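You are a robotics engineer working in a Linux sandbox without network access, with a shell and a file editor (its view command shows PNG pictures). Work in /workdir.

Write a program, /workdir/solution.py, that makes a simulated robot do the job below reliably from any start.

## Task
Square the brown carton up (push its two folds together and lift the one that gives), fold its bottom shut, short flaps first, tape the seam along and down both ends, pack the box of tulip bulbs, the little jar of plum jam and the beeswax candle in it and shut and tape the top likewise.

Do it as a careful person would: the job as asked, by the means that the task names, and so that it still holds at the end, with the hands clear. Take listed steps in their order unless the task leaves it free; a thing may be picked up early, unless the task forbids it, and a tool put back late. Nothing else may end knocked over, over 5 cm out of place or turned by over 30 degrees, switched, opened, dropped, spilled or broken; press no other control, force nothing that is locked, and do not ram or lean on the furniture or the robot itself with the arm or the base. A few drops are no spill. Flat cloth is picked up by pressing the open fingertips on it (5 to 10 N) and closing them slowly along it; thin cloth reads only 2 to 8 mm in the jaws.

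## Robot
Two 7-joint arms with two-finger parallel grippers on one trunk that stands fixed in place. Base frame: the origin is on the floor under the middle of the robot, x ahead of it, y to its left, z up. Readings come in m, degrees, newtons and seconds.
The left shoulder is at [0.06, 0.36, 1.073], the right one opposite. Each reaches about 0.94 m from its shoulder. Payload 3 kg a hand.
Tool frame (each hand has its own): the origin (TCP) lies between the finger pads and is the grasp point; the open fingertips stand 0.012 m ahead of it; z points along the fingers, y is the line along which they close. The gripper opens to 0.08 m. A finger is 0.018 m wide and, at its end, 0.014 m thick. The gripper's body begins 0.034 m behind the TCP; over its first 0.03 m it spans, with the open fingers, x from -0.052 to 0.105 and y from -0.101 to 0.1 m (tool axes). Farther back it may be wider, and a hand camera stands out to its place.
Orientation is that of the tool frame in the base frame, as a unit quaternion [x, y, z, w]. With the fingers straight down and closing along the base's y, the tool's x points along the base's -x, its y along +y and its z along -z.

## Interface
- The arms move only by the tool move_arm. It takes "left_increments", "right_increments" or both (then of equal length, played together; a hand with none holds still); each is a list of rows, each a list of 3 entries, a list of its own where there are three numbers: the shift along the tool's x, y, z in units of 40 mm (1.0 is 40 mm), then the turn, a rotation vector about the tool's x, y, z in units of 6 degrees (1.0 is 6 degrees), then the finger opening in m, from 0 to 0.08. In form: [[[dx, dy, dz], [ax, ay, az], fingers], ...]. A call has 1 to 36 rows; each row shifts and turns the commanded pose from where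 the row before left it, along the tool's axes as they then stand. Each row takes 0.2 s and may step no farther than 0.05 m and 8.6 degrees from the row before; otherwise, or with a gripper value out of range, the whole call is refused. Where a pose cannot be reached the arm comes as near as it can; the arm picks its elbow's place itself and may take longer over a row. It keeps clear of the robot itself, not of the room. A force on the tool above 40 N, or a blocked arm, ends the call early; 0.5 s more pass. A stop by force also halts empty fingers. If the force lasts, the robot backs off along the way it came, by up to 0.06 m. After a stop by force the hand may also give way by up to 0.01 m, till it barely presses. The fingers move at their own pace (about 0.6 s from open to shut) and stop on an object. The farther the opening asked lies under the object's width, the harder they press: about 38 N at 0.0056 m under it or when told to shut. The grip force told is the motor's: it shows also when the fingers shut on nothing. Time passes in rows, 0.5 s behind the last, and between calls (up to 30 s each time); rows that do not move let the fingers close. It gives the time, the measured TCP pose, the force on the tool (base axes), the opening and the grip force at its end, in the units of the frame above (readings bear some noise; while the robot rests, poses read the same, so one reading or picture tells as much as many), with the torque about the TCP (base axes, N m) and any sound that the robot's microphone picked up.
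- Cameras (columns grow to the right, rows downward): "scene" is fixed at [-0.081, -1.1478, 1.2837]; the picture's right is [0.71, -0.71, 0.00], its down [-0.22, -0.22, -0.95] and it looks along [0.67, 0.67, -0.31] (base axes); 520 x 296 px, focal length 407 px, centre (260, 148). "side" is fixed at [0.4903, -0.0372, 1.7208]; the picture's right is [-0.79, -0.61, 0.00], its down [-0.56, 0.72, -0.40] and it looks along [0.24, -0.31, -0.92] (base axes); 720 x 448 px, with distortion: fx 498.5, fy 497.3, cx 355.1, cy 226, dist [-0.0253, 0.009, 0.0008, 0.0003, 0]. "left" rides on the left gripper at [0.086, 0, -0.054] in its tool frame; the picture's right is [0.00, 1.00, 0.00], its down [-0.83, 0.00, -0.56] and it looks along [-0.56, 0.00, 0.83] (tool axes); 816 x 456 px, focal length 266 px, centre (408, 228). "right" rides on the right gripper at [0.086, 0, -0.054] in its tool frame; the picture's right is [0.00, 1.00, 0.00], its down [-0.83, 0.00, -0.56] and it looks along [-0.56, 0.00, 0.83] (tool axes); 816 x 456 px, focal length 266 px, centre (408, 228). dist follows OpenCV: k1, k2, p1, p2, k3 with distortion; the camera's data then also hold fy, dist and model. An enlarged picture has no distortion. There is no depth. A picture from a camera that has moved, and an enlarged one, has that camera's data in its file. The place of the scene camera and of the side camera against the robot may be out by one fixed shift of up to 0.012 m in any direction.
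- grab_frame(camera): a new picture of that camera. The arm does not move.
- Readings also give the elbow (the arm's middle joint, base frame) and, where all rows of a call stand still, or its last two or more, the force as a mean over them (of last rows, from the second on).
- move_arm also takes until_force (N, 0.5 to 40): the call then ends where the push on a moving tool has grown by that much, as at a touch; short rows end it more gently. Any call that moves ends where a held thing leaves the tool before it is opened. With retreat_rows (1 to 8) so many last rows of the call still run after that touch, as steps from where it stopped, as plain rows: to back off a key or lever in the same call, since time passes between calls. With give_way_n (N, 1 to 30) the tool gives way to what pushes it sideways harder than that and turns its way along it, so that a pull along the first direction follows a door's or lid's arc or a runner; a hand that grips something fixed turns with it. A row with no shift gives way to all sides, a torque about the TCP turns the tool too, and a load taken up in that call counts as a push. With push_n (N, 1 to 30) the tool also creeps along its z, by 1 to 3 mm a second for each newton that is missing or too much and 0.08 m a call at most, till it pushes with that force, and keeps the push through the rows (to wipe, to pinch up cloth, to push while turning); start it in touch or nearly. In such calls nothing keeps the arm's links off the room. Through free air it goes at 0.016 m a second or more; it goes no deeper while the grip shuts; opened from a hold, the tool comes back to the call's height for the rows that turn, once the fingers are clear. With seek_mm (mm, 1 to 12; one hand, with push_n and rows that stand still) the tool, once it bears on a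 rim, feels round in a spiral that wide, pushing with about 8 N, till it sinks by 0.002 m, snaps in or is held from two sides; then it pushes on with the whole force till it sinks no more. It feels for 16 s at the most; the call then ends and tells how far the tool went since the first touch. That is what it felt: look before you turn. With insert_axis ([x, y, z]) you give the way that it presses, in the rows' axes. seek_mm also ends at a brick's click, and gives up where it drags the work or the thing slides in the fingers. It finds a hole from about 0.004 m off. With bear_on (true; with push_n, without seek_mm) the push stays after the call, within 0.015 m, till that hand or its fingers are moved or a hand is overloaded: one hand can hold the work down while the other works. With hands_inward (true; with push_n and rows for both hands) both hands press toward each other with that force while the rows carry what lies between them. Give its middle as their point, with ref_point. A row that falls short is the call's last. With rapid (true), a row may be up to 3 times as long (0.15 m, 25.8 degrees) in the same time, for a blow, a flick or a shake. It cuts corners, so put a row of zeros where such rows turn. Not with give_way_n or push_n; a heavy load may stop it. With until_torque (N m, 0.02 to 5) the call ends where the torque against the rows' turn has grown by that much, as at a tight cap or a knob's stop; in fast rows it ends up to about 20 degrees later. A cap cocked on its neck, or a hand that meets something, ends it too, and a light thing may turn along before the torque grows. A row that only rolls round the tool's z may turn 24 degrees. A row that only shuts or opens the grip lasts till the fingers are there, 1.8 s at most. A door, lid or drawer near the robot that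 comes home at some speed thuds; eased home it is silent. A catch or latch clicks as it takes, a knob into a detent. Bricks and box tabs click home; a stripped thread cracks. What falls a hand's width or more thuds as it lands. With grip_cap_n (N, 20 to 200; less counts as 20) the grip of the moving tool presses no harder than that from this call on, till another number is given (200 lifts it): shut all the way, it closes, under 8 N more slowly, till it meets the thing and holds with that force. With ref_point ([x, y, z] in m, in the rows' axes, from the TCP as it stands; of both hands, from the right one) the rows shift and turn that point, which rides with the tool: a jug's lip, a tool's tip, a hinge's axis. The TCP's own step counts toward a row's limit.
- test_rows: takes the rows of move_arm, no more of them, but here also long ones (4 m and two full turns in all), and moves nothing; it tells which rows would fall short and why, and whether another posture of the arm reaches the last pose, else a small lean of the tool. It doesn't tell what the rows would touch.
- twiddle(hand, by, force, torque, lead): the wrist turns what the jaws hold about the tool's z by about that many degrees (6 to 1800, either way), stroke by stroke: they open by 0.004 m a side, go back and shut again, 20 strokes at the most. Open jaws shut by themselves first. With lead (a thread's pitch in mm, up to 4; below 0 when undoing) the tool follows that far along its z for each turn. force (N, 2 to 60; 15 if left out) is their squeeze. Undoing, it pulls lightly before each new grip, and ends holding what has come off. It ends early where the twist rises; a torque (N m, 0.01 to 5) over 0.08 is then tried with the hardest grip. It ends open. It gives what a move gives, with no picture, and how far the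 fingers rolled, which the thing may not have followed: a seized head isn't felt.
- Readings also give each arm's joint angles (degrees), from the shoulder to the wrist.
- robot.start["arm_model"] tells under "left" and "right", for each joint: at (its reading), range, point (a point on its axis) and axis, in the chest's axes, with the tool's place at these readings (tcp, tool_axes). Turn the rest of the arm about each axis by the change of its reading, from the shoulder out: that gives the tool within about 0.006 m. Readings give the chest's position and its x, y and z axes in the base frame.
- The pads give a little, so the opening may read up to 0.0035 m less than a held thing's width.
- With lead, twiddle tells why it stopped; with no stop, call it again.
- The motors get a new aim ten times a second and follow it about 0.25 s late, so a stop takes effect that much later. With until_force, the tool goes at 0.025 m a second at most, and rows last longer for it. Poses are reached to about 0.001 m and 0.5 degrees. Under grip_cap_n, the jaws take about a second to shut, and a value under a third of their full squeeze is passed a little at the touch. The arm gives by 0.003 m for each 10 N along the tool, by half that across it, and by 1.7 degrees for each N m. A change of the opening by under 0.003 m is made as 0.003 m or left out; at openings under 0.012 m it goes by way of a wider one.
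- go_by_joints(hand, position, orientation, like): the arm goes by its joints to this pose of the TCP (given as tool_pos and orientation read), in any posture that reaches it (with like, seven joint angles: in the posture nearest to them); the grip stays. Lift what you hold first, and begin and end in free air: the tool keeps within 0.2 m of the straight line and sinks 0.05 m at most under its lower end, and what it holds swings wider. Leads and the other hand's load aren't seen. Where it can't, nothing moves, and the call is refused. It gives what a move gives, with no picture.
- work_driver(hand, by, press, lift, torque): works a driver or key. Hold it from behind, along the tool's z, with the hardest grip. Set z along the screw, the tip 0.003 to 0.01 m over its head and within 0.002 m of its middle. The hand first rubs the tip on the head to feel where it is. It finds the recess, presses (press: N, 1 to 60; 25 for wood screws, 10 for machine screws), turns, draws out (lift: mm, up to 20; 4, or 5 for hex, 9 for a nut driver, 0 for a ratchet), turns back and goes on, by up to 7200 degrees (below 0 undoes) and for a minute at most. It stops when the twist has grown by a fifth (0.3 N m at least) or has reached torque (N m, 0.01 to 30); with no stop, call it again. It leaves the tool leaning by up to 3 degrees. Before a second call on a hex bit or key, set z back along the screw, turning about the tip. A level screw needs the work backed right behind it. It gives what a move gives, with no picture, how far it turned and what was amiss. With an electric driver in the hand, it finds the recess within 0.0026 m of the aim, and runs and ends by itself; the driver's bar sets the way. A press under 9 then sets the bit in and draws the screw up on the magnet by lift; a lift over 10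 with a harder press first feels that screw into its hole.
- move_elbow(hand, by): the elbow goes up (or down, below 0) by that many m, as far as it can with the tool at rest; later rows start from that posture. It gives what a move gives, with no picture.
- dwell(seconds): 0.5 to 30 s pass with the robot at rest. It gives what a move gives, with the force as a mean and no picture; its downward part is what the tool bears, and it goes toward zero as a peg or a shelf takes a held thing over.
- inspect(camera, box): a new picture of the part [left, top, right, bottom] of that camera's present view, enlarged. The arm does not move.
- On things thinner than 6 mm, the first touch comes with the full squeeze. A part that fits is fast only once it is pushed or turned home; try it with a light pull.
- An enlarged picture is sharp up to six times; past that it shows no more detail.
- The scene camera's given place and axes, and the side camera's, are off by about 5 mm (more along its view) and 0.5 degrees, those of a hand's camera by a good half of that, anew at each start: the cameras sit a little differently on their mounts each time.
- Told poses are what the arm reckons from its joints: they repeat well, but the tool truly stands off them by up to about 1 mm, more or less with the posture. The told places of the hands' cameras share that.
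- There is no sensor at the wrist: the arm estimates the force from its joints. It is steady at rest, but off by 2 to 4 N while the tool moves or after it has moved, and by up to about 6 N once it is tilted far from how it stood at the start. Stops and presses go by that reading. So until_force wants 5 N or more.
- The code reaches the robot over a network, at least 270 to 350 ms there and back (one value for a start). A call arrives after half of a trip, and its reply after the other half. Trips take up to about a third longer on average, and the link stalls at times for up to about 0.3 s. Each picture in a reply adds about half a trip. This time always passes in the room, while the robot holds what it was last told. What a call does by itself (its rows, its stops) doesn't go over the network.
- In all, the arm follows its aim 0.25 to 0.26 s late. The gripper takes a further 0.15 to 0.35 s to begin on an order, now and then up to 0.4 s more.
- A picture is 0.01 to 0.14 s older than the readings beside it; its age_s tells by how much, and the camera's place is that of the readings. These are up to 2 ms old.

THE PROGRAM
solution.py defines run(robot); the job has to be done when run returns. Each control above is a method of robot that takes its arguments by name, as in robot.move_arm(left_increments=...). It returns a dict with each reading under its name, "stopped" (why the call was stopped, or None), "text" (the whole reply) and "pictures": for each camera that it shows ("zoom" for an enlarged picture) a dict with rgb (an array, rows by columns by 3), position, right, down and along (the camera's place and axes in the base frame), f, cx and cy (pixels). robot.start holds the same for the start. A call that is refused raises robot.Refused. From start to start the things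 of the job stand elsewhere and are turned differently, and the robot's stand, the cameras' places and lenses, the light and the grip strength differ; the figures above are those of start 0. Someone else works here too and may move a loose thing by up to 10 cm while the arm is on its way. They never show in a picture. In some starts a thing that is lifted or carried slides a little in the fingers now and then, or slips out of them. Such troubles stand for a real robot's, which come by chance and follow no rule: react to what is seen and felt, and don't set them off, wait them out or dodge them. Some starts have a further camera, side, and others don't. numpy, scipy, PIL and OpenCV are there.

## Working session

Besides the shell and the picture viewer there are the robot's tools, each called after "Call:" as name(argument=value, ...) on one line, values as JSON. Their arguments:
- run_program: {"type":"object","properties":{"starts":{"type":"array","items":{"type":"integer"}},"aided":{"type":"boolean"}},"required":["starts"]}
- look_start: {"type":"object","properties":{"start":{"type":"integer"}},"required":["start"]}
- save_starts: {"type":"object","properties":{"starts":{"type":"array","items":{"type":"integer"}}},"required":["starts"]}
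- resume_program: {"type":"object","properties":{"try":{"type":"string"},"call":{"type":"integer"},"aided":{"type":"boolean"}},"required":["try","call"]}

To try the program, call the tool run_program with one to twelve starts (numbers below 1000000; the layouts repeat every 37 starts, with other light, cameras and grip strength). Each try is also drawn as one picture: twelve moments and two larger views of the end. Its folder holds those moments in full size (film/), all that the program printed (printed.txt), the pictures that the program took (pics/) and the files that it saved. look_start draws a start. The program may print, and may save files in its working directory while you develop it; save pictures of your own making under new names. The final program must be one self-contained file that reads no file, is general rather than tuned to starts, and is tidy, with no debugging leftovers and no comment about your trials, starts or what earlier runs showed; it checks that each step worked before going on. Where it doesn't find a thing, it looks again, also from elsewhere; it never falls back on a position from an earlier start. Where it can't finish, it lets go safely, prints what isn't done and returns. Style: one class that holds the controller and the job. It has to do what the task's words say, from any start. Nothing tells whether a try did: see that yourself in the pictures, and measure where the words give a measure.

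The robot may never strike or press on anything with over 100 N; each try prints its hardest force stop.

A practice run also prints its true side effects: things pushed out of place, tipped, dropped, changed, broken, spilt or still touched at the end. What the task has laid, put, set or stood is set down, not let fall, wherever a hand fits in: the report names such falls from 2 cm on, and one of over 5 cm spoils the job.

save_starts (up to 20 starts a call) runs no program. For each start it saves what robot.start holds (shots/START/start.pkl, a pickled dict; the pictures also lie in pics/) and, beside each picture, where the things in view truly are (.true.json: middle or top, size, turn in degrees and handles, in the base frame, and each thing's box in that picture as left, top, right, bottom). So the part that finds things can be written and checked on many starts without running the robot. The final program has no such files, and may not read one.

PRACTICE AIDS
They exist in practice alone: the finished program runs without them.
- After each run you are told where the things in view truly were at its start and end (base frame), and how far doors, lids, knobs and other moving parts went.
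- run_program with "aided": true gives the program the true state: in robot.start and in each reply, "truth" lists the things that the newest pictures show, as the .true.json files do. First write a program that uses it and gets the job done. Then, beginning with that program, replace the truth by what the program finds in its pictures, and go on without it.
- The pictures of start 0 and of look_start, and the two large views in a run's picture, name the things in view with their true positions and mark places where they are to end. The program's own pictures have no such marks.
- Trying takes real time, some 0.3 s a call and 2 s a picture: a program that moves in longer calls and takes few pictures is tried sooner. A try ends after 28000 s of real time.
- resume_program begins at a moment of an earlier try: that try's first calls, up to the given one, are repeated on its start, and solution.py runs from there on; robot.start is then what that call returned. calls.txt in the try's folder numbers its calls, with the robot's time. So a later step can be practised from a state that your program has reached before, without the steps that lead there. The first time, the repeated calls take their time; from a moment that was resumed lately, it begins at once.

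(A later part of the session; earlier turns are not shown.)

View /workdir/runs/122_start159/film.png

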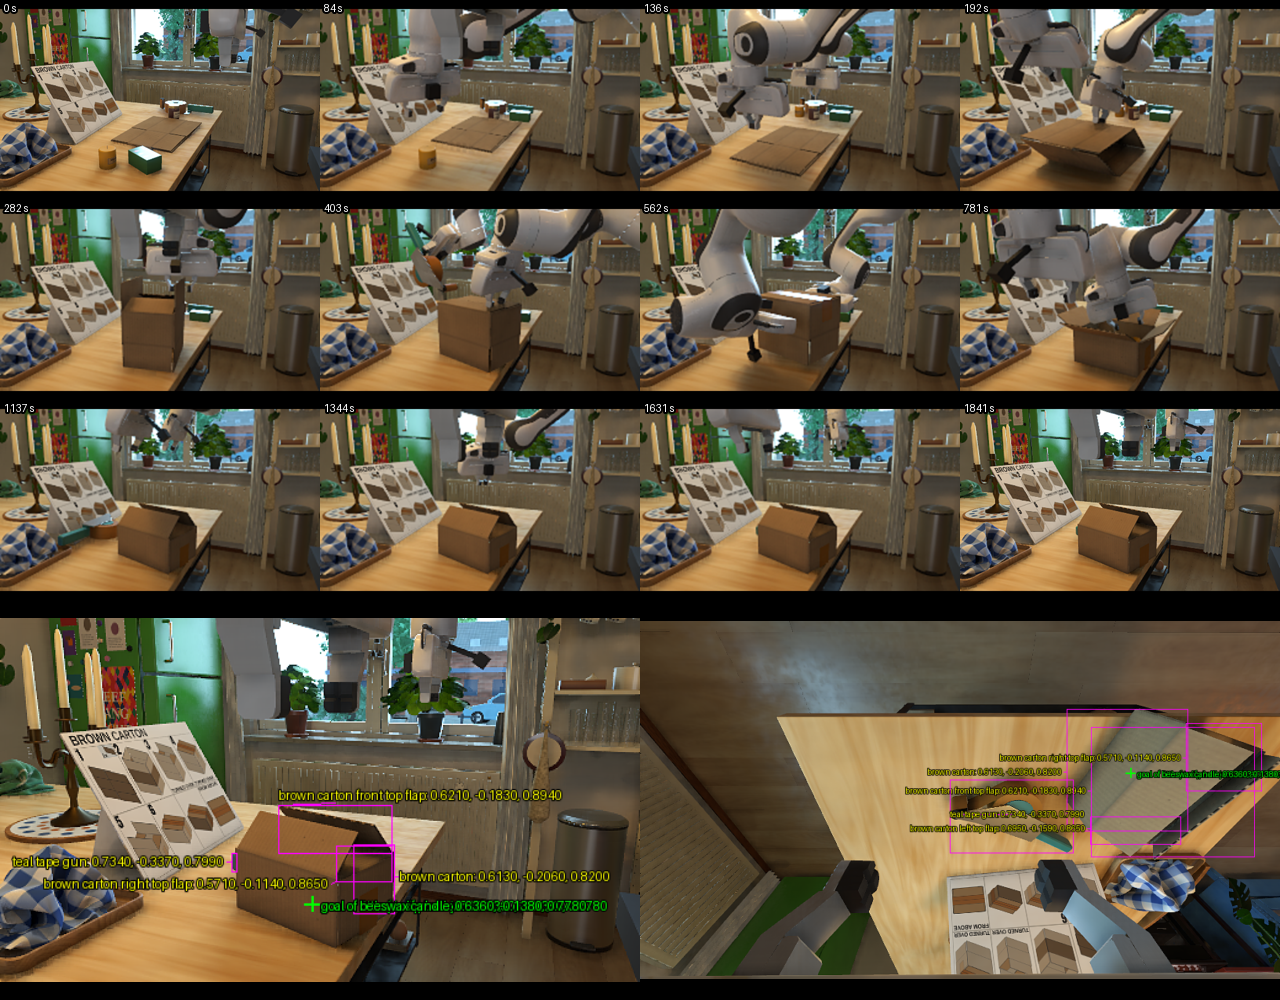

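```bash
cd /workdir && sed -n 1,154p src/c_vision.py; ls runs/122_start159/pics | grep png | tail -56 | head -18 | tr '\n' ' '; sed -n '380,440p' runs/122_start159/calls.txt | tr '\n' ';'; cat mont.py | head -20
```

```text
    # ---------------------------------------------------------------- looking

    def look(self, hand, fingers=False):
        """A view from the hand's camera, without its fingers and what they hold unless these are asked for."""
        position, rotation = self.pose(hand)
        hidden = [] if fingers else [finger_hull(side, self.gap(hand)) for side in (-1, 1)]
        if hand == "right" and self.held:
            hidden.append(np.array(list(itertools.product((-0.04, 0.04), (-0.027, 0.027), (-0.01, 0.05)))))
        return make_view(self.robot.grab_frame(camera=hand)["pictures"][hand], position + rotation @ self.mount[hand],
                         [position + points @ rotation.T for points in hidden])

    def calibrate(self, hand):
        """Finds how the camera sits on the hand from where it sees the open fingers' pads."""
        view, (position, rotation) = self.look(hand, fingers=True), self.pose(hand)
        pads = position + np.vstack([np.stack([way[:-1], way[1:]], axis=1) for way in (PAD, PAD * [1, -1, 1])]) @ rotation.T

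        def figure(shift, eye):
            return pads + shift, np.zeros((0, 4, 3))

        shifts = np.mgrid[-12:13, -12:13, -16:17].reshape(3, -1).T / 1000 @ view.axes.T
        scores = support(view, view.fine, outline(view, figure, np.zeros(3)) + shifts[:, None, None])[0]
        shift = snap([view], figure, shifts[scores.argmax()], np.full(3, 0.003), (3, 2, 2))
        found, length = rating([view], figure, shift)
        if found > 0.35 * length:
            self.mount[hand] = self.mount[hand] - shift @ rotation

    def shape(self, name):
        return shape_of(name, self.rolls[name])

    def fit_thing(self, name, views, feet, floor=0.0, hiding=()):
        """Looks for a loose thing near these feet, and where it was last seen. Returns (roll, x, y, yaw, perhaps prop) or None."""
        fits = []
        for roll, *prop in [(roll,) for roll in GUN_RESTS] + GUN_PROPS if name == GUN else [(0,), (90,)]:
            if prop and fits and max(fits)[1][0] % 180 == 0:
                break
            figure = thing_figure(name, roll, floor, hiding)
            yaws = range(0, 360, 12) if name == GUN else [0]
            twists = range(-15, 16, 3) if name == GUN else range(0, PERIODS[name], 6) if roll or name == TULIPS else [0]
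            boxes = [box for box, _ in thing_parts(name, roll, np.r_[0, 0, 0, prop], floor)[:2]]
            places = patches(views, TINTS[name], boxes, feet, yaws, 4 if len(feet) > 1000 else 2)
            if name == GUN:             # perhaps only its handle shows its colour, with the roll at either end
                for place in patches(views, TINTS[name], boxes[:1], feet, yaws, 1):
                    places += [place, place + np.r_[2 * (turn(UP, place[2]) @ boxes[0][0])[:2], 180]]
            places += circles(views, boxes[-1], feet, 2) if len(twists) == 1 else []
            guesses = [slide(views, figure, np.r_[place, prop], 0.027, twists, 1, 0.003)[0] for place in places]
            guesses = [(values, False) for values in guesses if all_in_view(views, thing_parts(name, roll, values, floor)[:2])]
            if name in self.things and roll == self.rolls[name]:
                guesses.append((np.r_[self.things[name][0][:2], self.things[name][1], prop], True))
            for values, known in guesses:
                values = snap(views, figure, values, np.array([0.003, 0.003, 3, 4])[:len(values)])
                if prop:
                    trials = values + np.outer(range(-12, 13), (0, 0, 0, 1))
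                    values = snap(views, figure, max(trials, key=lambda trial: rating(views, figure, trial)[0]), np.array([0.003, 0.003, 3, 2]))
                found, length = rating(views, figure, values)
                edges = found / (length + 60)
                tint = tint_share(views, TINTS[name], filling([box for box, _ in thing_parts(name, roll, values, floor)[:2]]))
                shows = edges > (0.22 if known else 0.28) and tint > 0.1 or known and edges > 0.36
                if shows and np.linalg.norm(feet[:, :2] - values[:2], axis=1).min() < 0.015:
                    fits.append((edges + 0.3 * tint - 0.05 * (roll != self.rolls[name]), (roll, *values), edges, tint))
        self.fits = fits
        return max(fits)[1] if fits else None

    def note_thing(self, name, fit):
        """Takes over a fit, with the yaw that is nearest to the known one. Returns how much that changed."""
        roll, foot, yaw = fit[0], np.r_[fit[1:3], TABLE], fit[3]
        if name == GUN:
            self.prop = sum(fit[4:])
        known_foot, known_yaw = self.things.get(name, (foot, yaw))
        twist = wrap(yaw - known_yaw, PERIODS[name]) * (roll > 0 or name in (GUN, TULIPS))
        change = np.linalg.norm(foot - known_foot) + abs(twist) / 1000 + (roll != self.rolls[name])
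        self.things[name], self.rolls[name] = (foot, known_yaw + twist), roll
        return change

    def free_table(self, *missing):
        """The places on the table where the missing things could stand."""
        return TABLE_TOP[self.clearance(TABLE_TOP, *missing) > 0.005]

    def fit_near(self, name):
        feet = self.free_table(name)
        return self.fit_thing(name, [self.look("right")], feet[np.linalg.norm(feet - self.things[name][0], axis=1) < 0.13])

    def find_thing(self, name):
        """Looks at a thing from the right hand. Returns how far it is from where it was expected."""
        fit = self.fit_near(name)
        if fit is None:
            raise RuntimeError(f"the {name} is not where it was seen")
        return self.note_thing(name, fit)

    def go_over(self, name):
        """Takes the right hand to where its camera sees a thing whole."""
        x, y, _ = self.things[name][0]
        height, short = max(0.22, (self.rim or 0) + 0.11), max(0.0, x - 0.82)
        self.travel(right=(np.array([x - 0.06 - short, y, TABLE + height]), leaning(heading(180), np.degrees(short / height), heading(180)), OPEN))

    def still_there(self, name):
        fit = self.fit_near(name)
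        return fit is not None and np.linalg.norm(self.things[name][0][:2] - fit[1:3]) < 0.015

    def carton_figure(self, values, eye):
        boxes = carton_boxes(values, self.rim)
        return box_lines(boxes), boxes

    def carton_values(self):
        return np.r_[self.middle[:2], self.yaw, self.wall, [self.flaps[flap] for flap in FLAPS if self.rim]]

    def fit_carton(self, views, guesses, bent):
        """Fits the carton, the first guess being the likeliest; if it was `bent`, all its angles are tried. Returns whether it is there."""
        def refined(values):
            if bent and self.rim is None:
                values = scan(views, self.carton_figure, values, 3, np.arange(2, 110, 3))
            for flap in range(4 if bent and self.rim else 0):
                values = scan(views, self.carton_figure, values, 4 + flap, np.arange(-126, 91, 4), slice(12 * flap, 12 * flap + 12))
            return snap(views, self.carton_figure, values, np.array([0.003, 0.003, 2, 2, 8, 8, 8, 8])[:len(values)])

        fits = [refined(guess) for guess in guesses]
        found, length = np.transpose([rating(views, self.carton_figure, values) for values in fits])
        best = np.argmax(found - CHANCE * length + 0.02 * length[0] * (np.arange(len(fits)) == 0))
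        self.fits = best, fits, found / (length + 1), length
        values = fits[best]
        expected = self.middle is not None and np.linalg.norm(values[:2] - self.middle[:2]) < 0.01
        if found[best] < (0.15 if expected else 0.2) * length[best] + 100:
            return False
        self.middle, self.yaw, self.wall = np.r_[values[:2], TABLE], values[2], values[3]
        self.flaps = dict(zip(FLAPS, values[4:]))
        return True

    def find_carton(self, hands, bent=False):
        """Looks at the carton from these hands. Returns how far it is from where it was expected."""
        self.views, known = [self.look(hand) for hand in hands], self.carton_values()
        if not self.fit_carton(self.views, [known] + slide(self.views, self.carton_figure, known, 0.11, range(-27, 28, 3), 2, 0.008), bent):
            raise RuntimeError("the carton is not where it was seen")
        return np.linalg.norm(self.middle[:2] - known[:2])

    def find_lying(self, views):
        """Searches the whole table for the carton that does not stand yet."""
        flat = np.vstack([UP * (TABLE + CARD), np.diag([(LONG_WALL + SHORT_WALL) / 2, WALL_HEIGHT / 2 + FLAP, CARD])])
        places = patches(views, CARD_TINT, [flat], TABLE_TOP[::3], range(-180, 0, 12), 2)
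        guesses = [np.r_[x, y, yaw + twist, 2] for x, y, yaw in places for twist in (0, 180)]
        guesses = guesses if self.middle is None else [self.carton_values()] + guesses
        return self.fit_carton(views, [slide(views, self.carton_figure, guess, 0.06, range(-18, 19, 3), 1, 0.006)[0] for guess in guesses], True)

    def find_all(self, views, missing):
        """Returns those of the missing things that these views do not show."""
        for name in list(missing):
            if name == CARTON:
                found = self.find_lying(views)
            else:
                found = self.fit_thing(name, views, self.free_table(*missing))
                if found:
                    self.note_thing(name, found)
            missing = [other for other in missing if other != name or not found]
        return missing

401_left.png 402_right.png 405_left.png 406_right.png 408_left.png 409_right.png 413_right.png 418_left.png 419_right.png 422_left.png 423_right.png 426_left.png 427_right.png 429_left.png 430_right.png 434_right.png 439_left.png 440_right.png 380 1170.3 s move_arm;381 1170.7 s grab_frame;382 1171.2 s grab_frame;383 1203.5 s move_arm;384 1205.2 s move_arm;385 1205.5 s grab_frame;386 1230.2 s move_arm;387 1231.6 s move_arm;388 1232.8 s move_arm;389 1236.8 s move_arm;390 1237.1 s grab_frame;391 1237.6 s grab_frame;392 1241.1 s move_arm;393 1245.0 s move_arm;394 1245.3 s grab_frame;395 1245.8 s grab_frame;396 1265.9 s move_arm;397 1267.3 s move_arm;398 1270.8 s move_arm;399 1271.1 s grab_frame;400 1281.6 s move_arm;401 1283.2 s move_arm;402 1286.4 s move_arm;403 1288.3 s move_arm;404 1294.5 s move_arm;405 1296.5 s move_arm;406 1299.8 s move_arm;407 1300.1 s grab_frame;408 1300.6 s grab_frame;409 1319.1 s move_arm;410 1323.1 s move_arm;411 1323.4 s grab_frame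;412 1323.9 s grab_frame;413 1329.9 s move_arm;414 1333.0 s move_arm;415 1333.3 s grab_frame;416 1343.7 s move_arm;417 1345.1 s move_arm;418 1348.3 s move_arm;419 1350.2 s move_arm;420 1354.8 s move_arm;421 1356.8 s move_arm;422 1360.1 s move_arm;423 1360.4 s grab_frame;424 1360.9 s grab_frame;425 1380.5 s move_arm;426 1384.5 s move_arm;427 1384.8 s grab_frame;428 1385.3 s grab_frame;429 1391.3 s move_arm;430 1394.2 s move_arm;431 1394.5 s grab_frame;432 1405.5 s move_arm;433 1407.1 s move_arm;434 1410.3 s move_arm;435 1412.3 s move_arm;436 1416.9 s move_arm;437 1418.9 s move_arm;438 1422.8 s move_arm;439 1423.1 s grab_frame;440 1423.6 s grab_frame;import sys
from PIL import Image, ImageDraw
def mont(files, out, cols=2, w=720):
    ims=[]
    for f in files:
        im=Image.open(f).convert('RGB'); h=int(im.height*w/im.width); im=im.resize((w,h),Image.LANCZOS)
        ImageDraw.Draw(im).text((3,3),f.split('/')[-1],fill=(255,255,0)); ims.append(im)
    rows=[ims[i:i+cols] for i in range(0,len(ims),cols)]
    H=sum(max(i.height for i in r) for r in rows)
    M=Image.new('RGB',(w*cols,H)); y=0
    for r in rows:
        for j,i in enumerate(r): M.paste(i,(j*w,y))
        y+=max(i.height for i in r)
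    M.save(out)
if __name__=='__main__':
    mont(sys.argv[4:],sys.argv[1],int(sys.argv[2]),int(sys.argv[3]))
```

```bash
cd /workdir && ls runs/122_start159/pics | grep png | tail -80 | head -26 | tr '\n' ' '; P=runs/122_start159/pics; python3 mont.py tmp/m.png 2 700 $P/413_right.png $P/434_right.png $P/449_right.png $P/457_left.png $P/458_right.png $P/465_right.png
```

```text
309_left.png 311_right.png 314_right.png 316_right.png 322_left.png 323_right.png 332_left.png 333_right.png 336_left.png 337_right.png 344_left.png 345_right.png 348_left.png 349_right.png 362_left.png 363_right.png 374_left.png 375_right.png 377_left.png 378_right.png 382_right.png 385_right.png 397_left.png 398_right.png 401_left.png 402_right.png 
```

View /workdir/tmp/m.png

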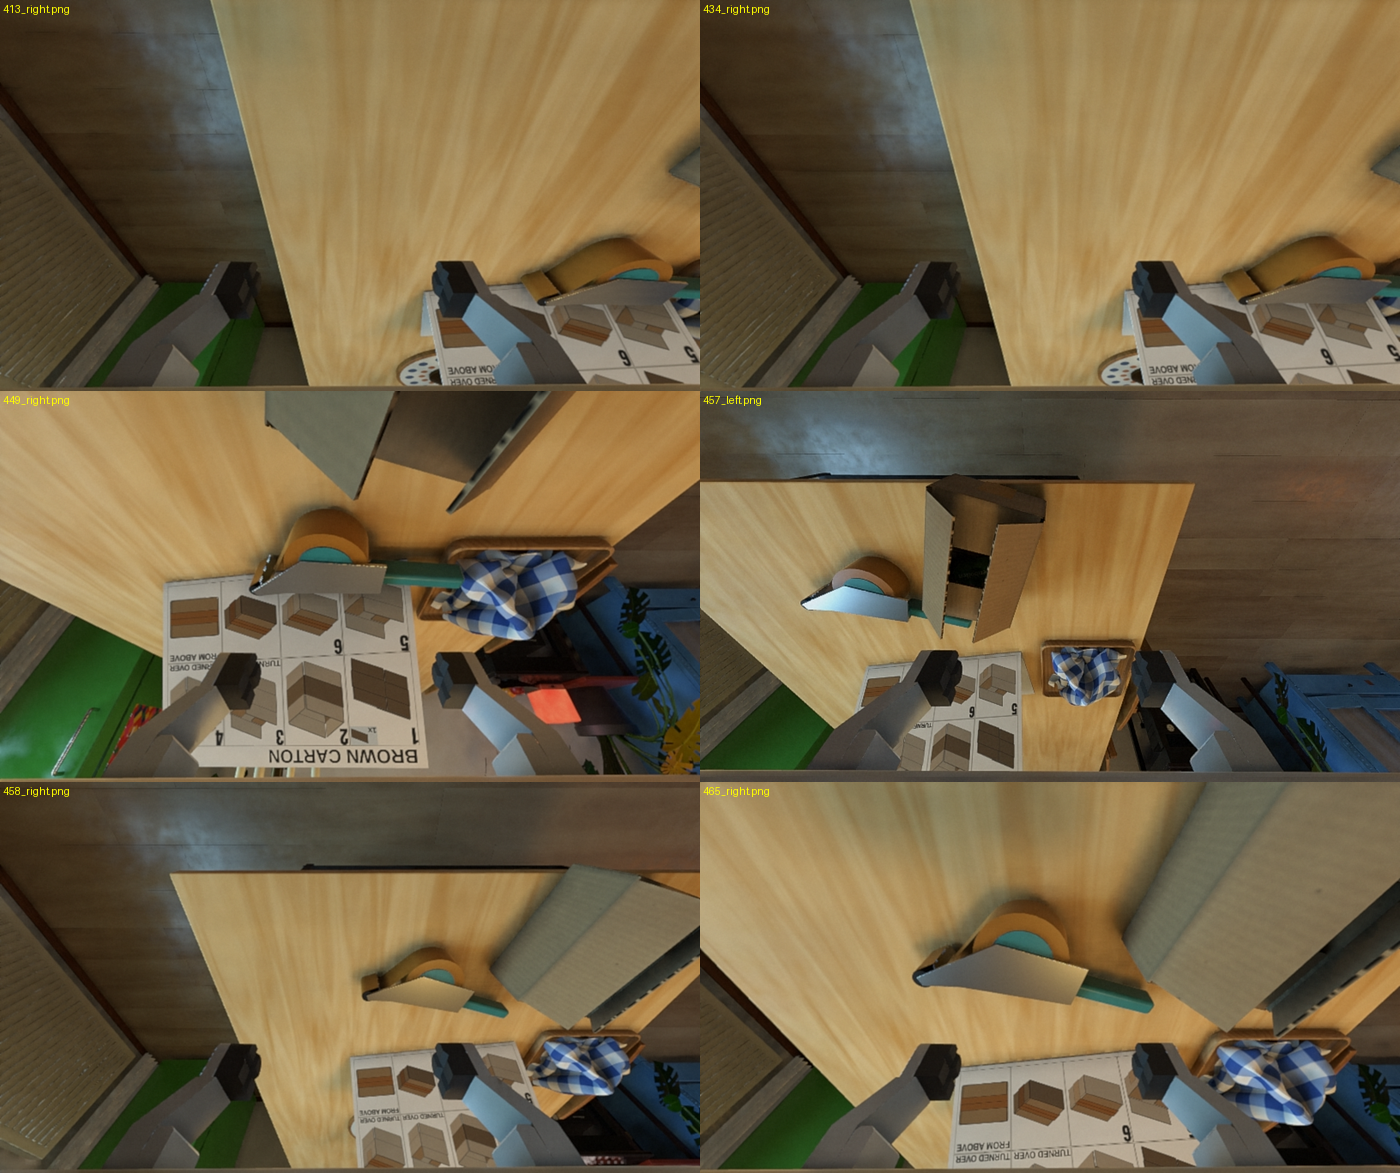

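```bash
cd /workdir && P=runs/122_start159/pics; python3 mont.py tmp/m.png 3 560 $P/374_left.png $P/375_right.png $P/378_right.png $P/382_right.png $P/385_right.png $P/398_right.png $P/475_right.png $P/482_right.png $P/491_left.png $P/492_right.png $P/498_right.png $P/502_right.png; ls vis; sed -n '/    def attempt/,$p' src/d_job.py; sed -n '/    def let_go/,/    def attempt/p' src/d_job.py
```

```text
box.pkl
calib.py
col.py
data.py
g_new.pkl
g_old.pkl
g_thing.py
geo.py
kin.py
layouts.pkl
layouts.py
mounts.pkl
o1
o2
off.py
pad.py
pad2.py
plate.py
r122.py
r_thing.py
raw.py
reach.py
t2.py
t3.py
t4.py
t5.py
t6.py
t_all.py
t_box.py
t_cal.py
t_edge.py
t_g.py
t_gun.py
t_lying.py
t_prop.py
t_room.py
t_stale.py
t_tail.py
t_thing.py
t_things.py
t_x.py
tcpchk.py
thing.pkl
v_thing.py
    def attempt(self, name, step):
        """Does a step. After trouble it lets go, looks at everything anew and tries again."""
        for again in range(6):
            try:
                if again:
                    self.let_go()
                    if self.rim:
                        self.view_carton()
                    self.survey()
                step()
                return True
            except (RuntimeError, self.robot.Refused) as trouble:
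                print(f"Trying to {name}: {trouble}")
        return False

    def work(self):
        steps = self.steps()
        while steps and self.attempt(*steps[0]):
            steps.pop(0)
        try:
            if steps:
                print("Not done: " + ", ".join(name for name, _ in steps))
                self.let_go()
            self.travel(*map(self.rest_pose, HANDS))
        except (RuntimeError, self.robot.Refused) as trouble:
            print(f"Taking the hands away: {trouble}")
    def let_go(self):
        """Sets down whatever is held and takes the hands away; the left one holds the carton till last."""
        self.take_stock(HANDS)
        self.grip("right", self.aim["right"][2], settle=4)
        if self.gap("right") < 0.01:
            self.held = None
        if self.held is None:
            if self.clamping:
                self.move(*[shifted(self.aim[hand], -UP * 0.1) for hand in HANDS], step=0.005, slack=0.1, until_force=5)
                self.clamping = False
            self.move(*[(position - rotation[:, 2] * 0.025, rotation, max(gap, 0.04))
                        for position, rotation, gap in map(self.aim.get, HANDS)], step=0.01, slack=0.1)
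        if self.held == GUN and self.aim["right"][1][2, 2] > -0.5:
            self.move(right=shifted(self.aim["right"], UP * 0.12), step=0.015, slack=0.1)
            self.leave_carton()
        self.rise(0.3)
        if self.held:
            self.travel(left=self.rest_pose("left"))
            self.stand_down(self.held, *self.things[self.held], *self.grasp[1:])

    def attempt(self, name, step):
```

View /workdir/tmp/m.png

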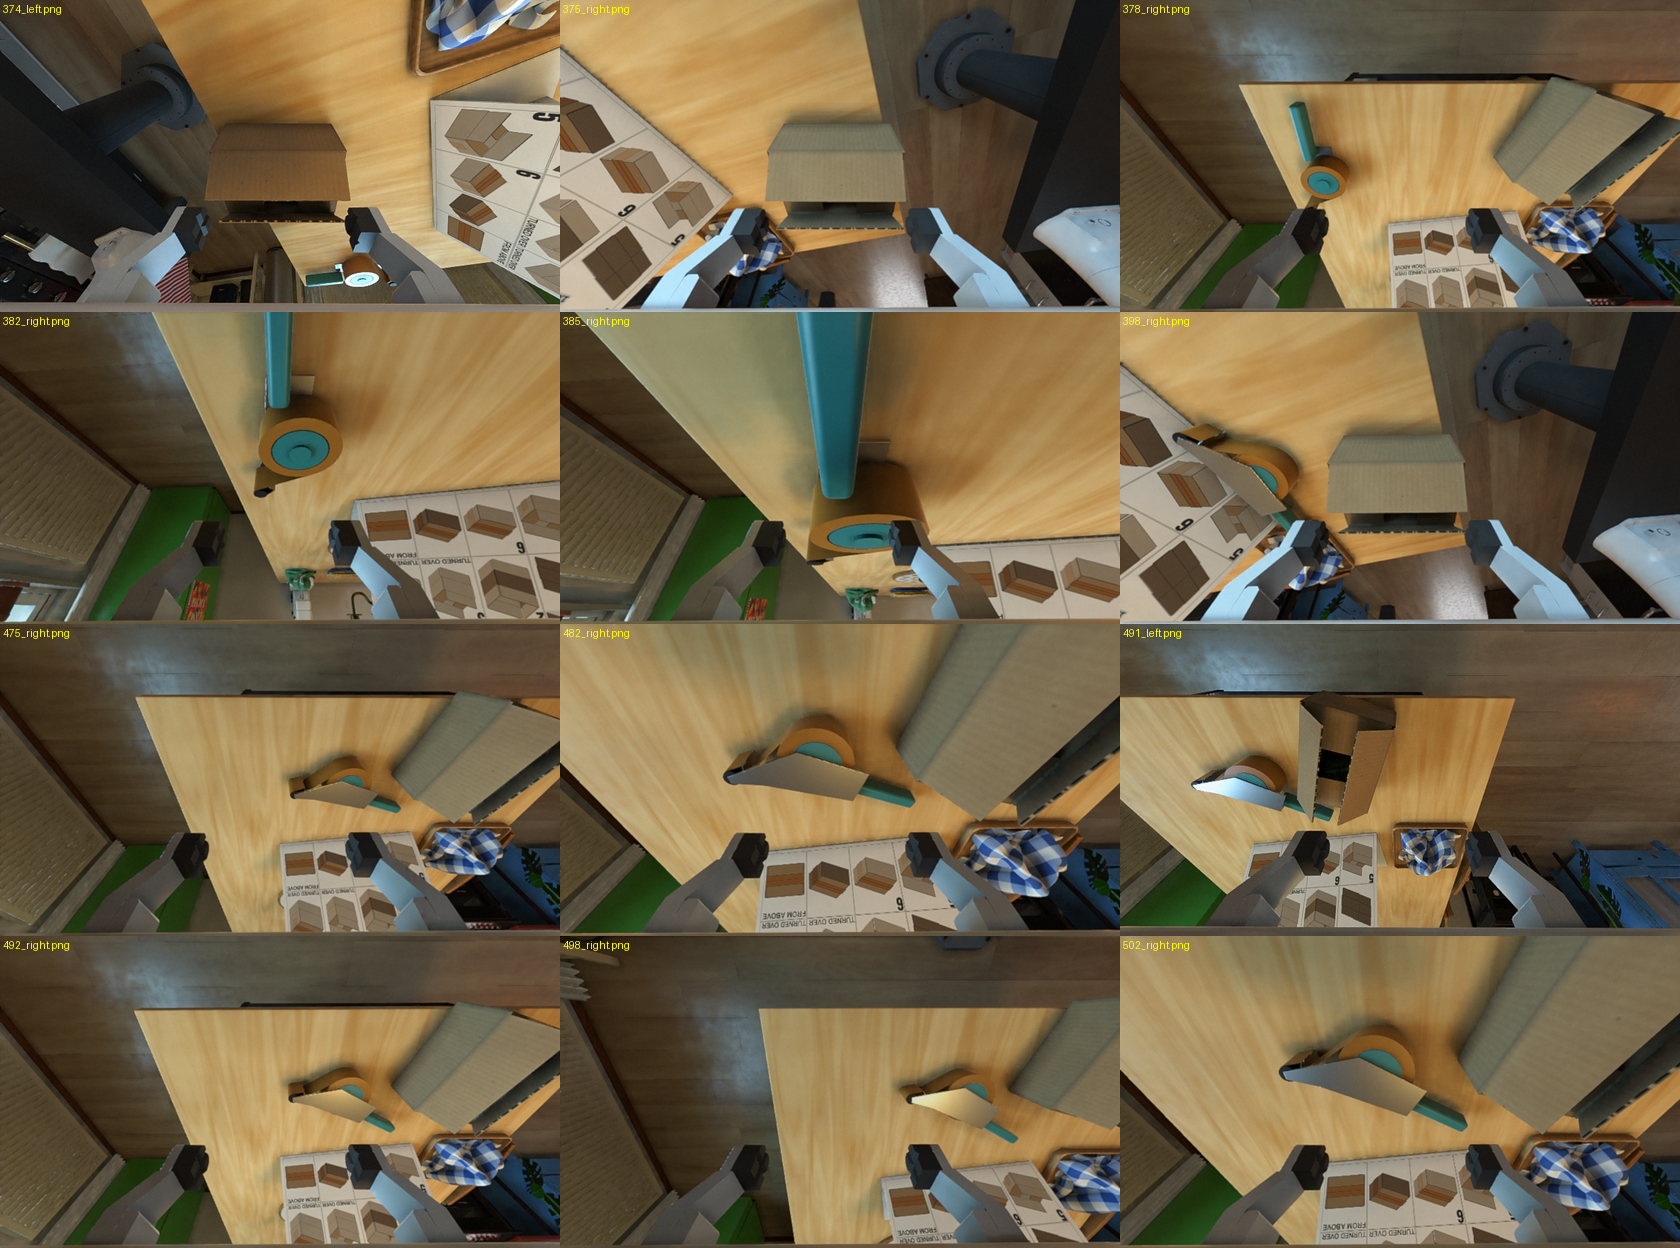

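```bash
cd /workdir && cat vis/off.py; cat vis/t_prop.py; cat src/a_sight.py
```

```text
"""offline harness: the solution's own vision on recorded looks"""
from data import *
import re,time,types
from scipy.spatial.transform import Rotation
src=''.join(open(f).read() for f in sorted(glob.glob(os.environ.get('SRC','/workdir/src')+'/[a-x]_*.py')))
S=types.ModuleType('S'); exec(compile(src,'src','exec'),S.__dict__)
al=np.array([-0.562,0,0.827]); al/=np.linalg.norm(al); rt=np.array([0,1.,0]); A0=np.column_stack([rt,np.cross(al,rt),al]); CAM=np.array([0.086,0,-0.0543])
np.set_printoptions(suppress=True,precision=1,linewidth=200)
def attach(run,G):
    """tool pose and gap of each look"""
    last={}; at={}
    for l in open('/workdir/runs/%s/log.txt'%run):
        m=re.match(r'#(\d+)',l)
        if not m: continue
        for h,p,g in re.findall(r'\|([LR]) p\(([^)]*)\) F\([^)]*\) g([-\d.]+)',l): last[h]=(np.array(p.split(),float)/1000,float(g)/1000)
        at[int(m.group(1))]=dict(last)
    for g in G:
        for e in g:
            c=e['camera']; Rt=Rotation.from_matrix(np.column_stack([c[k] for k in('right','down','along')])@A0.T).as_matrix()
            p,gap=at[e['n']].get(e['cam'][0].upper(),(None,0.08)); q=c['position']-Rt@CAM
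            if e['tool'][0] is not None: p,gap,Rt=np.array(e['tool'][0]),e['tool'][2],Rotation.from_quat(e['tool'][1]).as_matrix()
            e['lag']=0 if p is None else np.linalg.norm(p-q)
            e['pose']=(q if p is None or e['lag']>0.004 else p,Rt); e['gap']=gap
class Off(S.CartonPacker):
    def __init__(s): s.mount={h:CAM.copy() for h in S.HANDS}; s.held=None; s.things={}; s.rolls=dict.fromkeys(S.SHAPES,0); s.packed=set(); s.rim=None; s.robot=s; s.middle=None; s.wall=2.; s.flaps={}
    def use(s,g):
        s.g={e['cam']:e for e in g}; e=g[0]; s.rim=e['rim']; s.held=e['held']; s.flaps={int(k):v for k,v in e['flaps'].items()}
        s.middle=None if e['middle'] is None else np.array(e['middle']); s.yaw=e['yaw']; s.wall=e['wall'] or 2.; s.things={k:(np.array(v[0]),v[1]) for k,v in e['things'].items()}
    def grab_frame(s,camera): return {'pictures':{camera:picture(s.g[camera])}}
    def pose(s,h): return s.g[h]['pose']
    def gap(s,h): return s.g[h]['gap']
def draw(e,view,ends,z=1,col=(0,255,255),im=None):
    if im is None: im=cv2.resize(picture(e)['rgb'],None,fx=z,fy=z,interpolation=cv2.INTER_CUBIC)
    for u in S.project(view,ends.mean(1)):
        if np.abs(u).max()<2000: cv2.circle(im,tuple(np.round(((u+.5)*z-.5)*16).astype(int)),10,col,-1,cv2.LINE_AA,4)
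    return im
def dataset(pat='07[6-8]*'):
    D=load(pat)
    for r,G in D.items(): attach(r,G)
    return D
from raw import *
r=Raw().start('113_start147'); r.prop=0; r.middle=np.array([0.615,-0.138,0.77]); r.yaw=-19; r.rim=S.RIM_BOTTOM_UP
r.at(1 if False else 177); 
for ns in ((177,179),(182,183),(185,186),(202,203)):
    V=[r.view(n) for n in ns]; t=time.time(); fit=r.fit_thing(S.GUN,V,r.free_table(S.GUN))
    print(ns,'%.0fs'%(time.time()-t),[(np.round(f[1],3).tolist(),round(f[2],2),round(f[3],2)) for f in sorted(r.fits,reverse=True)[:3]])
    if fit: print('   hub',S.thing_parts(S.GUN,fit[0],np.array(fit[1:]))[2][0][0].round(3).tolist(),'handle',S.thing_parts(S.GUN,fit[0],np.array(fit[1:]))[0][0][0].round(3).tolist())
    if ns==(182,183):
        fig=S.thing_figure(S.GUN,fit[0],0,()); ims=[crop(overlay(v,S.outline(v,fig,np.array(fit[1:]),0.01)),v,[0.93,-0.27,0.85],3) for v in V]
        Image.fromarray(np.hstack(ims)).save('/workdir/tmp/v.png')


# A box is its middle and three half axes. A figure is a function of some values, the first three of
# them x, y and yaw, and of the eye's place; it gives a thing's edges as lines, and the boxes that hide them.
BOX_EDGES = np.array([[np.roll([end, u, v], axis) for end in (-1, 1)] for axis in range(3) for u in (-1, 1) for v in (-1, 1)])
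OPPONENTS = np.array([[1, -1, 0], [0, 1, -1], [1 / 3, 1 / 3, 1 / 3]], np.float32).T
EIGHTH_TURNS = [turn(UP, degrees) for degrees in range(0, 180, 45)]
FAINT = 0.02                        # the slope of an edge that just counts
CHANCE = 0.15                       # this share of a figure lies on some edge anyway


def box_lines(boxes):
    return (boxes[:, None, None, 0] + np.einsum("eci,bij->becj", BOX_EDGES, boxes[:, 1:])).reshape(-1, 2, 3)


def drum_lines(middle, half_axis, radius, eye):
    """The outline of a cylinder: its nearer end, as far as it shows, and its flanks with the arc between them."""
    half_axis = half_axis * np.sign(half_axis @ (eye - middle))
    side = unit(np.cross(half_axis, eye - middle))
    front = unit(np.cross(side, half_axis))
    flank = np.arccos(min(1.0, radius / (front @ (eye - middle))))
    around = np.pi if half_axis @ (eye - middle - 2 * half_axis) > 0 else flank
    near, far = [middle + half_axis * end + radius * (np.outer(np.cos(angles), front) + np.outer(np.sin(angles), side))
                 for end, angles in ((1, np.linspace(-around, around, 29)), (-1, np.linspace(-flank, flank, 13)))]
    rest = np.vstack([far[0] + 2 * half_axis, far, far[-1] + 2 * half_axis])
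    return np.vstack([np.stack([way[:-1], way[1:]], axis=1) for way in (near, rest)])


def drum_boxes(box):
    """Boxes that nearly fill the cylinder in this box."""
    return [np.vstack([box[0], np.diag([0.92, 0.38, 1]) @ rotation @ box[1:]]) for rotation in EIGHTH_TURNS]


def make_view(picture, eye, hidden):
    """A picture made ready for fitting. `hidden` lists point sets whose hulls block the sight."""
    view = SimpleNamespace(eye=eye, axes=np.column_stack([picture[key] for key in ("right", "down", "along")]),
                           f=picture["f"], centre=np.array([picture["cx"], picture["cy"]]) - 0.5)
    free = np.pad(np.ones(np.subtract(picture["rgb"].shape[:2], (32, 4)), np.float32), ((2, 30), (2, 2)))
    for points in hidden:
        cv2.fillConvexPoly(free, cv2.convexHull(project(view, points).astype(np.int32)), 0.0)
    view.free = free
    view.tints = np.log(cv2.GaussianBlur(picture["rgb"].astype(np.float32), (0, 0), 0.8) + 15) @ OPPONENTS
    pixels = project(view, TABLE_TOP[::7])
    wood = sample(view.tints, pixels[sample(free, pixels) > 0])
    if len(wood):
        view.tints -= np.median(wood[wood[:, 2] >= np.percentile(wood[:, 2], 65)], axis=0)
    view.slopes = dx, dy = [cv2.Sobel(view.tints, -1, x, 1 - x, scale=1 / 8) * free[..., None] for x in (1, 0)]
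    # Edges by their doubled direction: so clutter cancels out, and they can be blurred.
    edges = np.dstack([(dy * dy - dx * dx).sum(2), -2 * (dx * dy).sum(2)]) / ((dx * dx + dy * dy).sum(2, keepdims=True) + FAINT ** 2)
    blurred = [cv2.GaussianBlur(edges, (0, 0), sigma) for sigma in (0.5, 3, 10)]
    view.fine, view.coarse = blurred[0] - blurred[2], 1.6 * (blurred[1] - blurred[2])
    return view


def project(view, points):
    local = (points - view.eye) @ view.axes
    return np.clip(local[..., :2] / np.maximum(local[..., 2:], 1e-4) * view.f + view.centre, -5000, 5000)


def sample(image, pixels):
    column, row = np.moveaxis((pixels + 0.5).astype(int), -1, 0)
    return image[np.clip(row, 0, image.shape[0] - 1), np.clip(column, 0, image.shape[1] - 1)]


def in_sight(eye, points, boxes):
    inverse, size = np.linalg.inv(boxes[:, 1:]), 1 - 0.0002 / np.linalg.norm(boxes[:, None, 1:], axis=3)
    start, ray = (points - boxes[:, None, 0]) @ inverse, (eye - points) @ inverse + 1e-12
    first, second = (-size - start) / ray, (size - start) / ray
    return ~(np.maximum(np.minimum(first, second).max(2), 0) < np.maximum(first, second).min(2)).any(0)


def cut(lines, pieces):
    """The ends of the pieces (line numbers, where along them) of these lines."""
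    index, parts = pieces
    return lines[index, :1] + parts[..., None] * (lines[index, 1:] - lines[index, :1])


def seen_pieces(eye, lines, boxes, spacing=0.02):
    """Divides the lines into pieces that span `spacing` radians, and keeps those that no box hides."""
    counts = np.ceil(np.linalg.norm(lines[:, 1] - lines[:, 0], axis=1) / np.linalg.norm(lines.mean(1) - eye, axis=1) / spacing).astype(int)
    index = np.repeat(np.arange(len(lines)), counts)
    parts = ((np.arange(len(index)) - np.repeat(np.cumsum(counts) - counts, counts))[:, None] + [0, 1]) / counts[index, None]
    keep = in_sight(eye, cut(lines, (index, parts)).mean(1), boxes)
    return index[keep], parts[keep]


def support(view, edges, ends):
    """How many pixels of the pieces lie on like edges, and how many are in view."""
    pixels = project(view, ends)
    middle, (dx, dy) = pixels.mean(-2), np.moveaxis(pixels[..., 1, :] - pixels[..., 0, :], -1, 0)
    found, length = sample(edges, middle), np.hypot(dx, dy) + 1e-6
    along = (found[..., 0] * (dx * dx - dy * dy) + found[..., 1] * 2 * dx * dy) / length
    return (np.array([along, length]) * sample(view.free, middle)).sum(-1)


def outline(view, figure, values, spacing=0.02):
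    lines, boxes = figure(values, view.eye)
    return cut(lines, seen_pieces(view.eye, lines, boxes, spacing))


def rating(views, figure, values):
    return sum(support(view, view.fine, outline(view, figure, values)) for view in views)


def scan(views, figure, values, index, options, part=slice(None)):
    """The values with the best of the options at this index, judged by the part of the figure's lines that moves."""
    lines, boxes = figure(values, None)
    others, judges = np.delete(lines, part, axis=0), [copy.copy(view) for view in views]
    for view in judges:                 # edges that the rest of the figure explains are left out
        taken = project(view, cut(others, seen_pieces(view.eye, others, boxes))).astype(np.int32)
        view.free = cv2.polylines(view.free.copy(), taken, False, 0.0, 5)

    def score(trial):
        lines, boxes = figure(trial, None)
        found, length = sum(support(view, view.coarse, cut(lines[part], seen_pieces(view.eye, lines[part], boxes, 0.04))) for view in judges)
        return found - CHANCE * length - min(30, abs(trial[index] - values[index]))

    trials = np.tile(values, (len(options), 1))
    trials[:, index] = options
    return max([values, *trials], key=score)


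def peaks(places, scores, count, distance):
    """The best few of the places (x, y, yaw) that lie apart."""
    found = []
    for _ in range(count):
        found.append(places[scores.argmax()])
        scores = np.where(np.linalg.norm((places - found[-1]) * [1, 1, 0.002], axis=1) < distance, -np.inf, scores)
    return found


def slide(views, figure, values, reach, twists, count, step):
    """The few places round that of `values` where the figure fits best."""
    offsets = np.arange(-(reach // step), reach // step + 1) * step
    shifts = np.array([(x, y, 0) for x in offsets for y in offsets if np.hypot(x, y) <= reach])
    turned = [np.r_[values[:2], values[2] + twist, values[3:]] for twist in twists]
    scores = [sum(support(view, view.coarse, outline(view, figure, trial, 6 * step) + shifts[:, None, None])[0] for view in views) for trial in turned]
    places = np.vstack([trial[:3] + shifts for trial in turned])
    return [np.r_[place, values[3:]] for place in peaks(places, np.ravel(scores), count, 2.5 * step)]


def nearest_edges(view, pixels, reach):
    """For pieces given by their ends' pixels: their normals, and the place and weight of the edges beside them."""
    run = pixels[:, 1] - pixels[:, 0]
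    normals = run[:, ::-1] * [1, -1] / (np.linalg.norm(run, axis=1, keepdims=True) + 1e-6)
    offsets = np.arange(-reach, reach + 0.1, 0.25)
    probes = (pixels.mean(1)[:, None] + offsets[:, None] * normals[:, None]).astype(np.float32)
    dx, dy = [cv2.remap(slope, probes, None, cv2.INTER_LINEAR) for slope in view.slopes]
    power = ((dx * normals[:, None, :1] + dy * normals[:, None, 1:]) ** 2).sum(2)
    crest = (power >= np.roll(power, 1, 1)) & (power > np.roll(power, -1, 1)) & (np.abs(offsets) < reach)
    weights = crest * power / (power + 2 * FAINT ** 2) * np.exp(-(offsets / reach) ** 2)
    return normals, probes[np.arange(len(probes)), weights.argmax(1)], weights.max(1)


def snap(views, figure, values, leeway, reaches=(7, 4, 2.5, 2)):
    """Draws the figure onto the edges next to it; each value may stray by about its leeway."""
    start = values
    for reach in reaches:
        marks = []
        for view in views:
            lines, boxes = figure(values, view.eye)
            pieces = seen_pieces(view.eye, lines, boxes)
            if len(pieces[0]):
                marks.append((view, pieces, *nearest_edges(view, project(view, cut(lines, pieces)), reach)))

        def misfit(trial):
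            return np.concatenate([(trial - start) / leeway] + [
                weights * ((project(view, cut(figure(trial, view.eye)[0], pieces).mean(1)) - targets) * normals).sum(1)
                for view, pieces, normals, targets, weights in marks])

        values = least_squares(misfit, values, loss="cauchy", f_scale=reach / 3, x_scale=leeway, max_nfev=3).x
        values = np.where(np.abs(values - start) < 5 * leeway, values, start)
    return values


def carton_boxes(values, rim):
    """The upper flaps, the walls and the lower flaps. Values: x, y, yaw, wall angle and, standing, flap angles."""
    (a, n), swing, centre = axes(values[2]), np.radians(values[3]), np.r_[values[:2], TABLE]
    if rim is None:
        across, axis, folds = a * np.cos(swing) + UP * np.sin(swing), n, np.zeros((4, 1))
        centre += UP * CARD + (across - a) * SHORT_WALL / 2
    else:
        across, axis, folds = heading(values[2] + values[3]), UP, np.radians(values[4:])[:, None]
        centre += UP * (rim - WALL_HEIGHT / 2)
    spans = np.array([a * (HALF_A - CARD / 2), across * (HALF_N - CARD / 2)])
    offsets, widths = np.vstack([spans, -spans]), spans[[1, 0, 1, 0]]
    along = widths / np.linalg.norm(widths, axis=1, keepdims=True)
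    out = offsets - along * (offsets * along).sum(1, keepdims=True)
    out /= np.linalg.norm(out, axis=1, keepdims=True)
    middles, heights = centre + offsets + out * CARD / 2, np.outer(WALL_HEIGHT / 2 - np.tile([SHORT_DROP, 0], 2), axis)
    upper, lower = [[middles + heights * end + way * FLAP / 2, widths - along * SLOT, way * FLAP / 2, face * CARD / 2] for end, way, face in (
        (1, axis * np.cos(folds) - out * np.sin(folds), out * np.cos(folds) + axis * np.sin(folds)), (-1, np.tile(-axis, (4, 1)), out))]
    boxes = np.hstack([upper, [middles, widths, heights, out * CARD / 2], lower]).swapaxes(0, 1)
    return boxes[:8] if rim == RIM_UPRIGHT else boxes


def thing_parts(name, roll, values, floor=0.0):
    """Each part of a loose thing as a box, with whether it is round. Values: x, y, yaw and, if it is propped up, by how much."""
    nose, height = GUN_RESTS[roll] if name == GUN else (0, shape_of(name, roll)[3] / 2)
    rotation = turn(UP, values[2]) @ turn(heading(-90), nose) @ (np.diag([1, -1, 1]) if roll == 180 else turn(heading(0), roll))
    middle = np.r_[values[:2], TABLE + floor + height]
    for prop in values[3:]:
        hub, raised = rotation @ (*PARTS[GUN][2][:2], 0), turn(heading(values[2] + 90), prop)
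        middle, rotation = middle + hub - raised @ hub, raised @ rotation
    return [(np.vstack([middle + rotation @ (x, y, (low + high - SHAPES[name][3]) / 2), (rotation * (size[0], size[-1], (high - low) / 2)).T]),
             len(size) == 1) for x, y, low, high, *size in PARTS[name] + [PLATE] * (roll == 180)]


def thing_figure(name, roll, floor, hiding):
    def figure(values, eye):
        parts = thing_parts(name, roll, values, floor)
        lines = [drum_lines(box[0], box[3], np.linalg.norm(box[1]), eye) if is_round else box_lines(box[None]) for box, is_round in parts]
        boxes = [box for box, is_round in parts if not is_round] + list(hiding) + (drum_boxes(parts[2][0]) if name == GUN else [])
        return np.vstack(lines), np.reshape(boxes, (-1, 4, 3))

    return figure


def filling(boxes):
    cube = np.array(list(itertools.product((-0.65, 0, 0.65), (-0.65, 0, 0.65), (-0.5, 0.5))))
    return np.vstack([box[0] + cube @ box[1:] for box in boxes])


def all_in_view(views, parts):
    """Whether some of each part shows."""
    return all(any(sample(view.free, project(view, filling([box]))).any() for view in views) for box, _ in parts)


def tint_share(views, tints, points):
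    """For each set of points, the share of them that has one of these tints."""
    found = seen = 0
    for view in views:
        pixels = project(view, points)
        colours, free = sample(view.tints, pixels), sample(view.free, pixels)
        likeness = np.max([np.exp(-(((colours - np.float32(mean)) / np.float32(spread)) ** 2).sum(-1) / 2) for mean, spread in tints], axis=0)
        found, seen = found + (likeness * free).sum(-1), seen + free.sum(-1)
    return found / (seen + 0.1 * points.shape[-2])


def patches(views, tints, boxes, feet, yaws, count):
    """The few places where boxes, given at the origin, show these tints and their surroundings do not."""
    ring = np.array([boxes[0][0] + unit(way) * (np.abs(boxes[0][1:] @ unit(way)).sum() + 0.012) for way in map(heading, range(0, 360, 45))])
    ring[:, 2] = TABLE
    places = np.array([np.c_[feet[:, :2], np.full(len(feet), yaw)] for yaw in yaws]).reshape(-1, 3)
    inner, outer = [np.concatenate([tint_share(views, tints, points @ turn(UP, yaw).T + feet[:, None] * (1, 1, 0)) for yaw in yaws])
                    for points in (filling(boxes), ring)]
    return peaks(places, inner - 0.7 * outer, count, 0.04)


def circles(views, box, feet, count):
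    """The few places where the round top of a part, given at the origin, shows."""
    places, top = feet * (1, 1, 0), drum_lines(box[0], box[3], np.linalg.norm(box[1]), np.ones(3))[:28]
    found, length = sum(support(view, view.coarse, top + places[:, None, None]) for view in views)
    return peaks(places, found / (length + 60), count, 0.04)


def finger_hull(side, gap):
    """Points round one finger, in the tool frame."""
    return np.array([(x, side * (gap / 2 + y), z) for x in (-0.012, 0.012)
                     for y, z in ((-0.003, 0.014), (0.017, 0.014), (-0.003, -0.01), (0.034, -0.025), (0.003, -0.036), (0.034, -0.036))])
```

```bash
cd /workdir && cat vis/raw.py; grep -n "GUN_RESTS\|GUN_PROPS\|PLATE\|TINTS\|PARTS\|TABLE_TOP\|GUN_END\|TURN_PLACE\|GUN_LENGTH\|GUN_BLOCKS\|WORK_EDGE\|TOO_HARD" -A1 src/a_head.py | head -70
```

```text
"""offline harness on bare pictures (no looks.jsonl)"""
from off import *
from PIL import Image
def entry(run,n,gap=0.08):
    f=glob.glob('/workdir/runs/%s/pics/%03d_*.json'%(run,n))[0]; c={k:(np.array(v) if isinstance(v,list) else v) for k,v in json.load(open(f)).items()}
    Rt=Rotation.from_matrix(np.column_stack([c[k] for k in('right','down','along')])@A0.T).as_matrix()
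    c['rgb']=np.array(Image.open(f[:-5]+'.png').convert('RGB'))
    return dict(cam=f.split('_')[-1][:-5],pic=c,pose=(c['position']-Rt@CAM,Rt),gap=gap)
class Raw(Off):
    def start(s,run):
        ns=sorted(int(f.split('/')[-1].split('_')[0]) for f in glob.glob('/workdir/runs/%s/pics/*_right.json'%run)); s.run=run
        n=[k for k in ns if k>0][0]; s.at(n); s.calibrate('right'); return s
    def at(s,n,gap=0.08): e=entry(s.run,n,gap); s.g={e['cam']:e}; return s
    def grab_frame(s,camera): return {'pictures':{camera:s.g[camera]['pic']}}
    def view(s,n,gap=0.08):
        s.at(n,gap); v=s.look(list(s.g)[0]); v.rgb=list(s.g.values())[0]['pic']['rgb']; return v
def overlay(v,ends,z=3,col=(0,255,255),im=None):
    if im is None: im=cv2.resize(v.rgb,None,fx=z,fy=z,interpolation=cv2.INTER_CUBIC)
    for u in S.project(v,ends.mean(1)):
        if np.abs(u).max()<2000: cv2.circle(im,tuple(np.round(((u+.5)*z-.5)*16).astype(int)),16,col,-1,cv2.LINE_AA,4)
    return im
def crop(im,v,p,z,r=110):
    u=(S.project(v,np.array(p))*z).astype(int); im=np.pad(im,((r*z,r*z),(r*z,r*z),(0,0))); return im[u[1]:u[1]+2*r*z,u[0]:u[0]+2*r*z]
20:TABLE_TOP = np.array([(x, y, TABLE) for x in np.arange(0.53, 0.96, 0.01) for y in np.arange(-0.84, 0.2, 0.01)])
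21-OPEN = 0.08
22:TOO_HARD = 3                        # poses rated harder than this are out of reach or lack room
23-FOREARM = 0.08                      # it keeps within this of the line from the elbow to the wrist
--
39:TURN_PLACE = np.array([0.70, -0.36, TABLE])     # here the gun is turned nose down
40:WORK_EDGE = -0.425                  # loose things wait to the right of this line, by their height at least
41-
--
48:PARTS = {TULIPS: [(0, 0, 0, 0.0416, 0.044, 0.0253)], CANDLE: [(0, 0, 0, 0.052, 0.0237)],
49-         JAR: [(0, 0, 0, 0.05, 0.0265), (0, 0, 0.055, 0.0665, 0.025)],
--
52:PLATE = (0.0125, -0.009, 0.057, 0.058, 0.0525, 0.03)    # face down, the gun looks mirrored, with this on top
53-# Colours against the table's, as logarithms of red over green, green over blue and brightness, each with its spread.
54:TINTS = {TULIPS: [((-0.75, 0.12, -0.6), (0.25, 0.2, 0.8))], GUN: [((-0.9, -0.4, -0.6), (0.3, 0.17, 0.8))],
55-         CANDLE: [((0.02, 0.54, -0.3), (0.15, 0.17, 0.6))],
--
64:GUN_RESTS = {0: (0, 0.029), 90: (6.4, 0.0455), 180: (4, 0.027), 270: (21.5, 0.0497)}
65-# On its edge, its handle may be propped up on something: the roll and about how far that turns it round its hub.
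66:GUN_PROPS = list(itertools.product((90, 270), (20, 40, 60)))
67-# On its plate it takes less room than its whole shape: the middle and the shape of its handle and of its head.
68:GUN_BLOCKS = [((-0.088, -0.0175, 0), (0.066, 0.013, 0.0, 0.044)), ((0.057, 0, 0), (0.097, 0.063, 0.02, 0.058))]
69-HANDLE = 0.024                                  # the width of the gun's handle
--
71:GUN_END = np.array([-0.138, 0.0175, 0.021])     # on the handle's end when it lies face down
72:GUN_LENGTH = 0.29                               # from there to the nose
73-ROLLER = np.array([-0.171, -0.033, 0.0])        # the roller's axle from that grip; x runs to the handle's end
```

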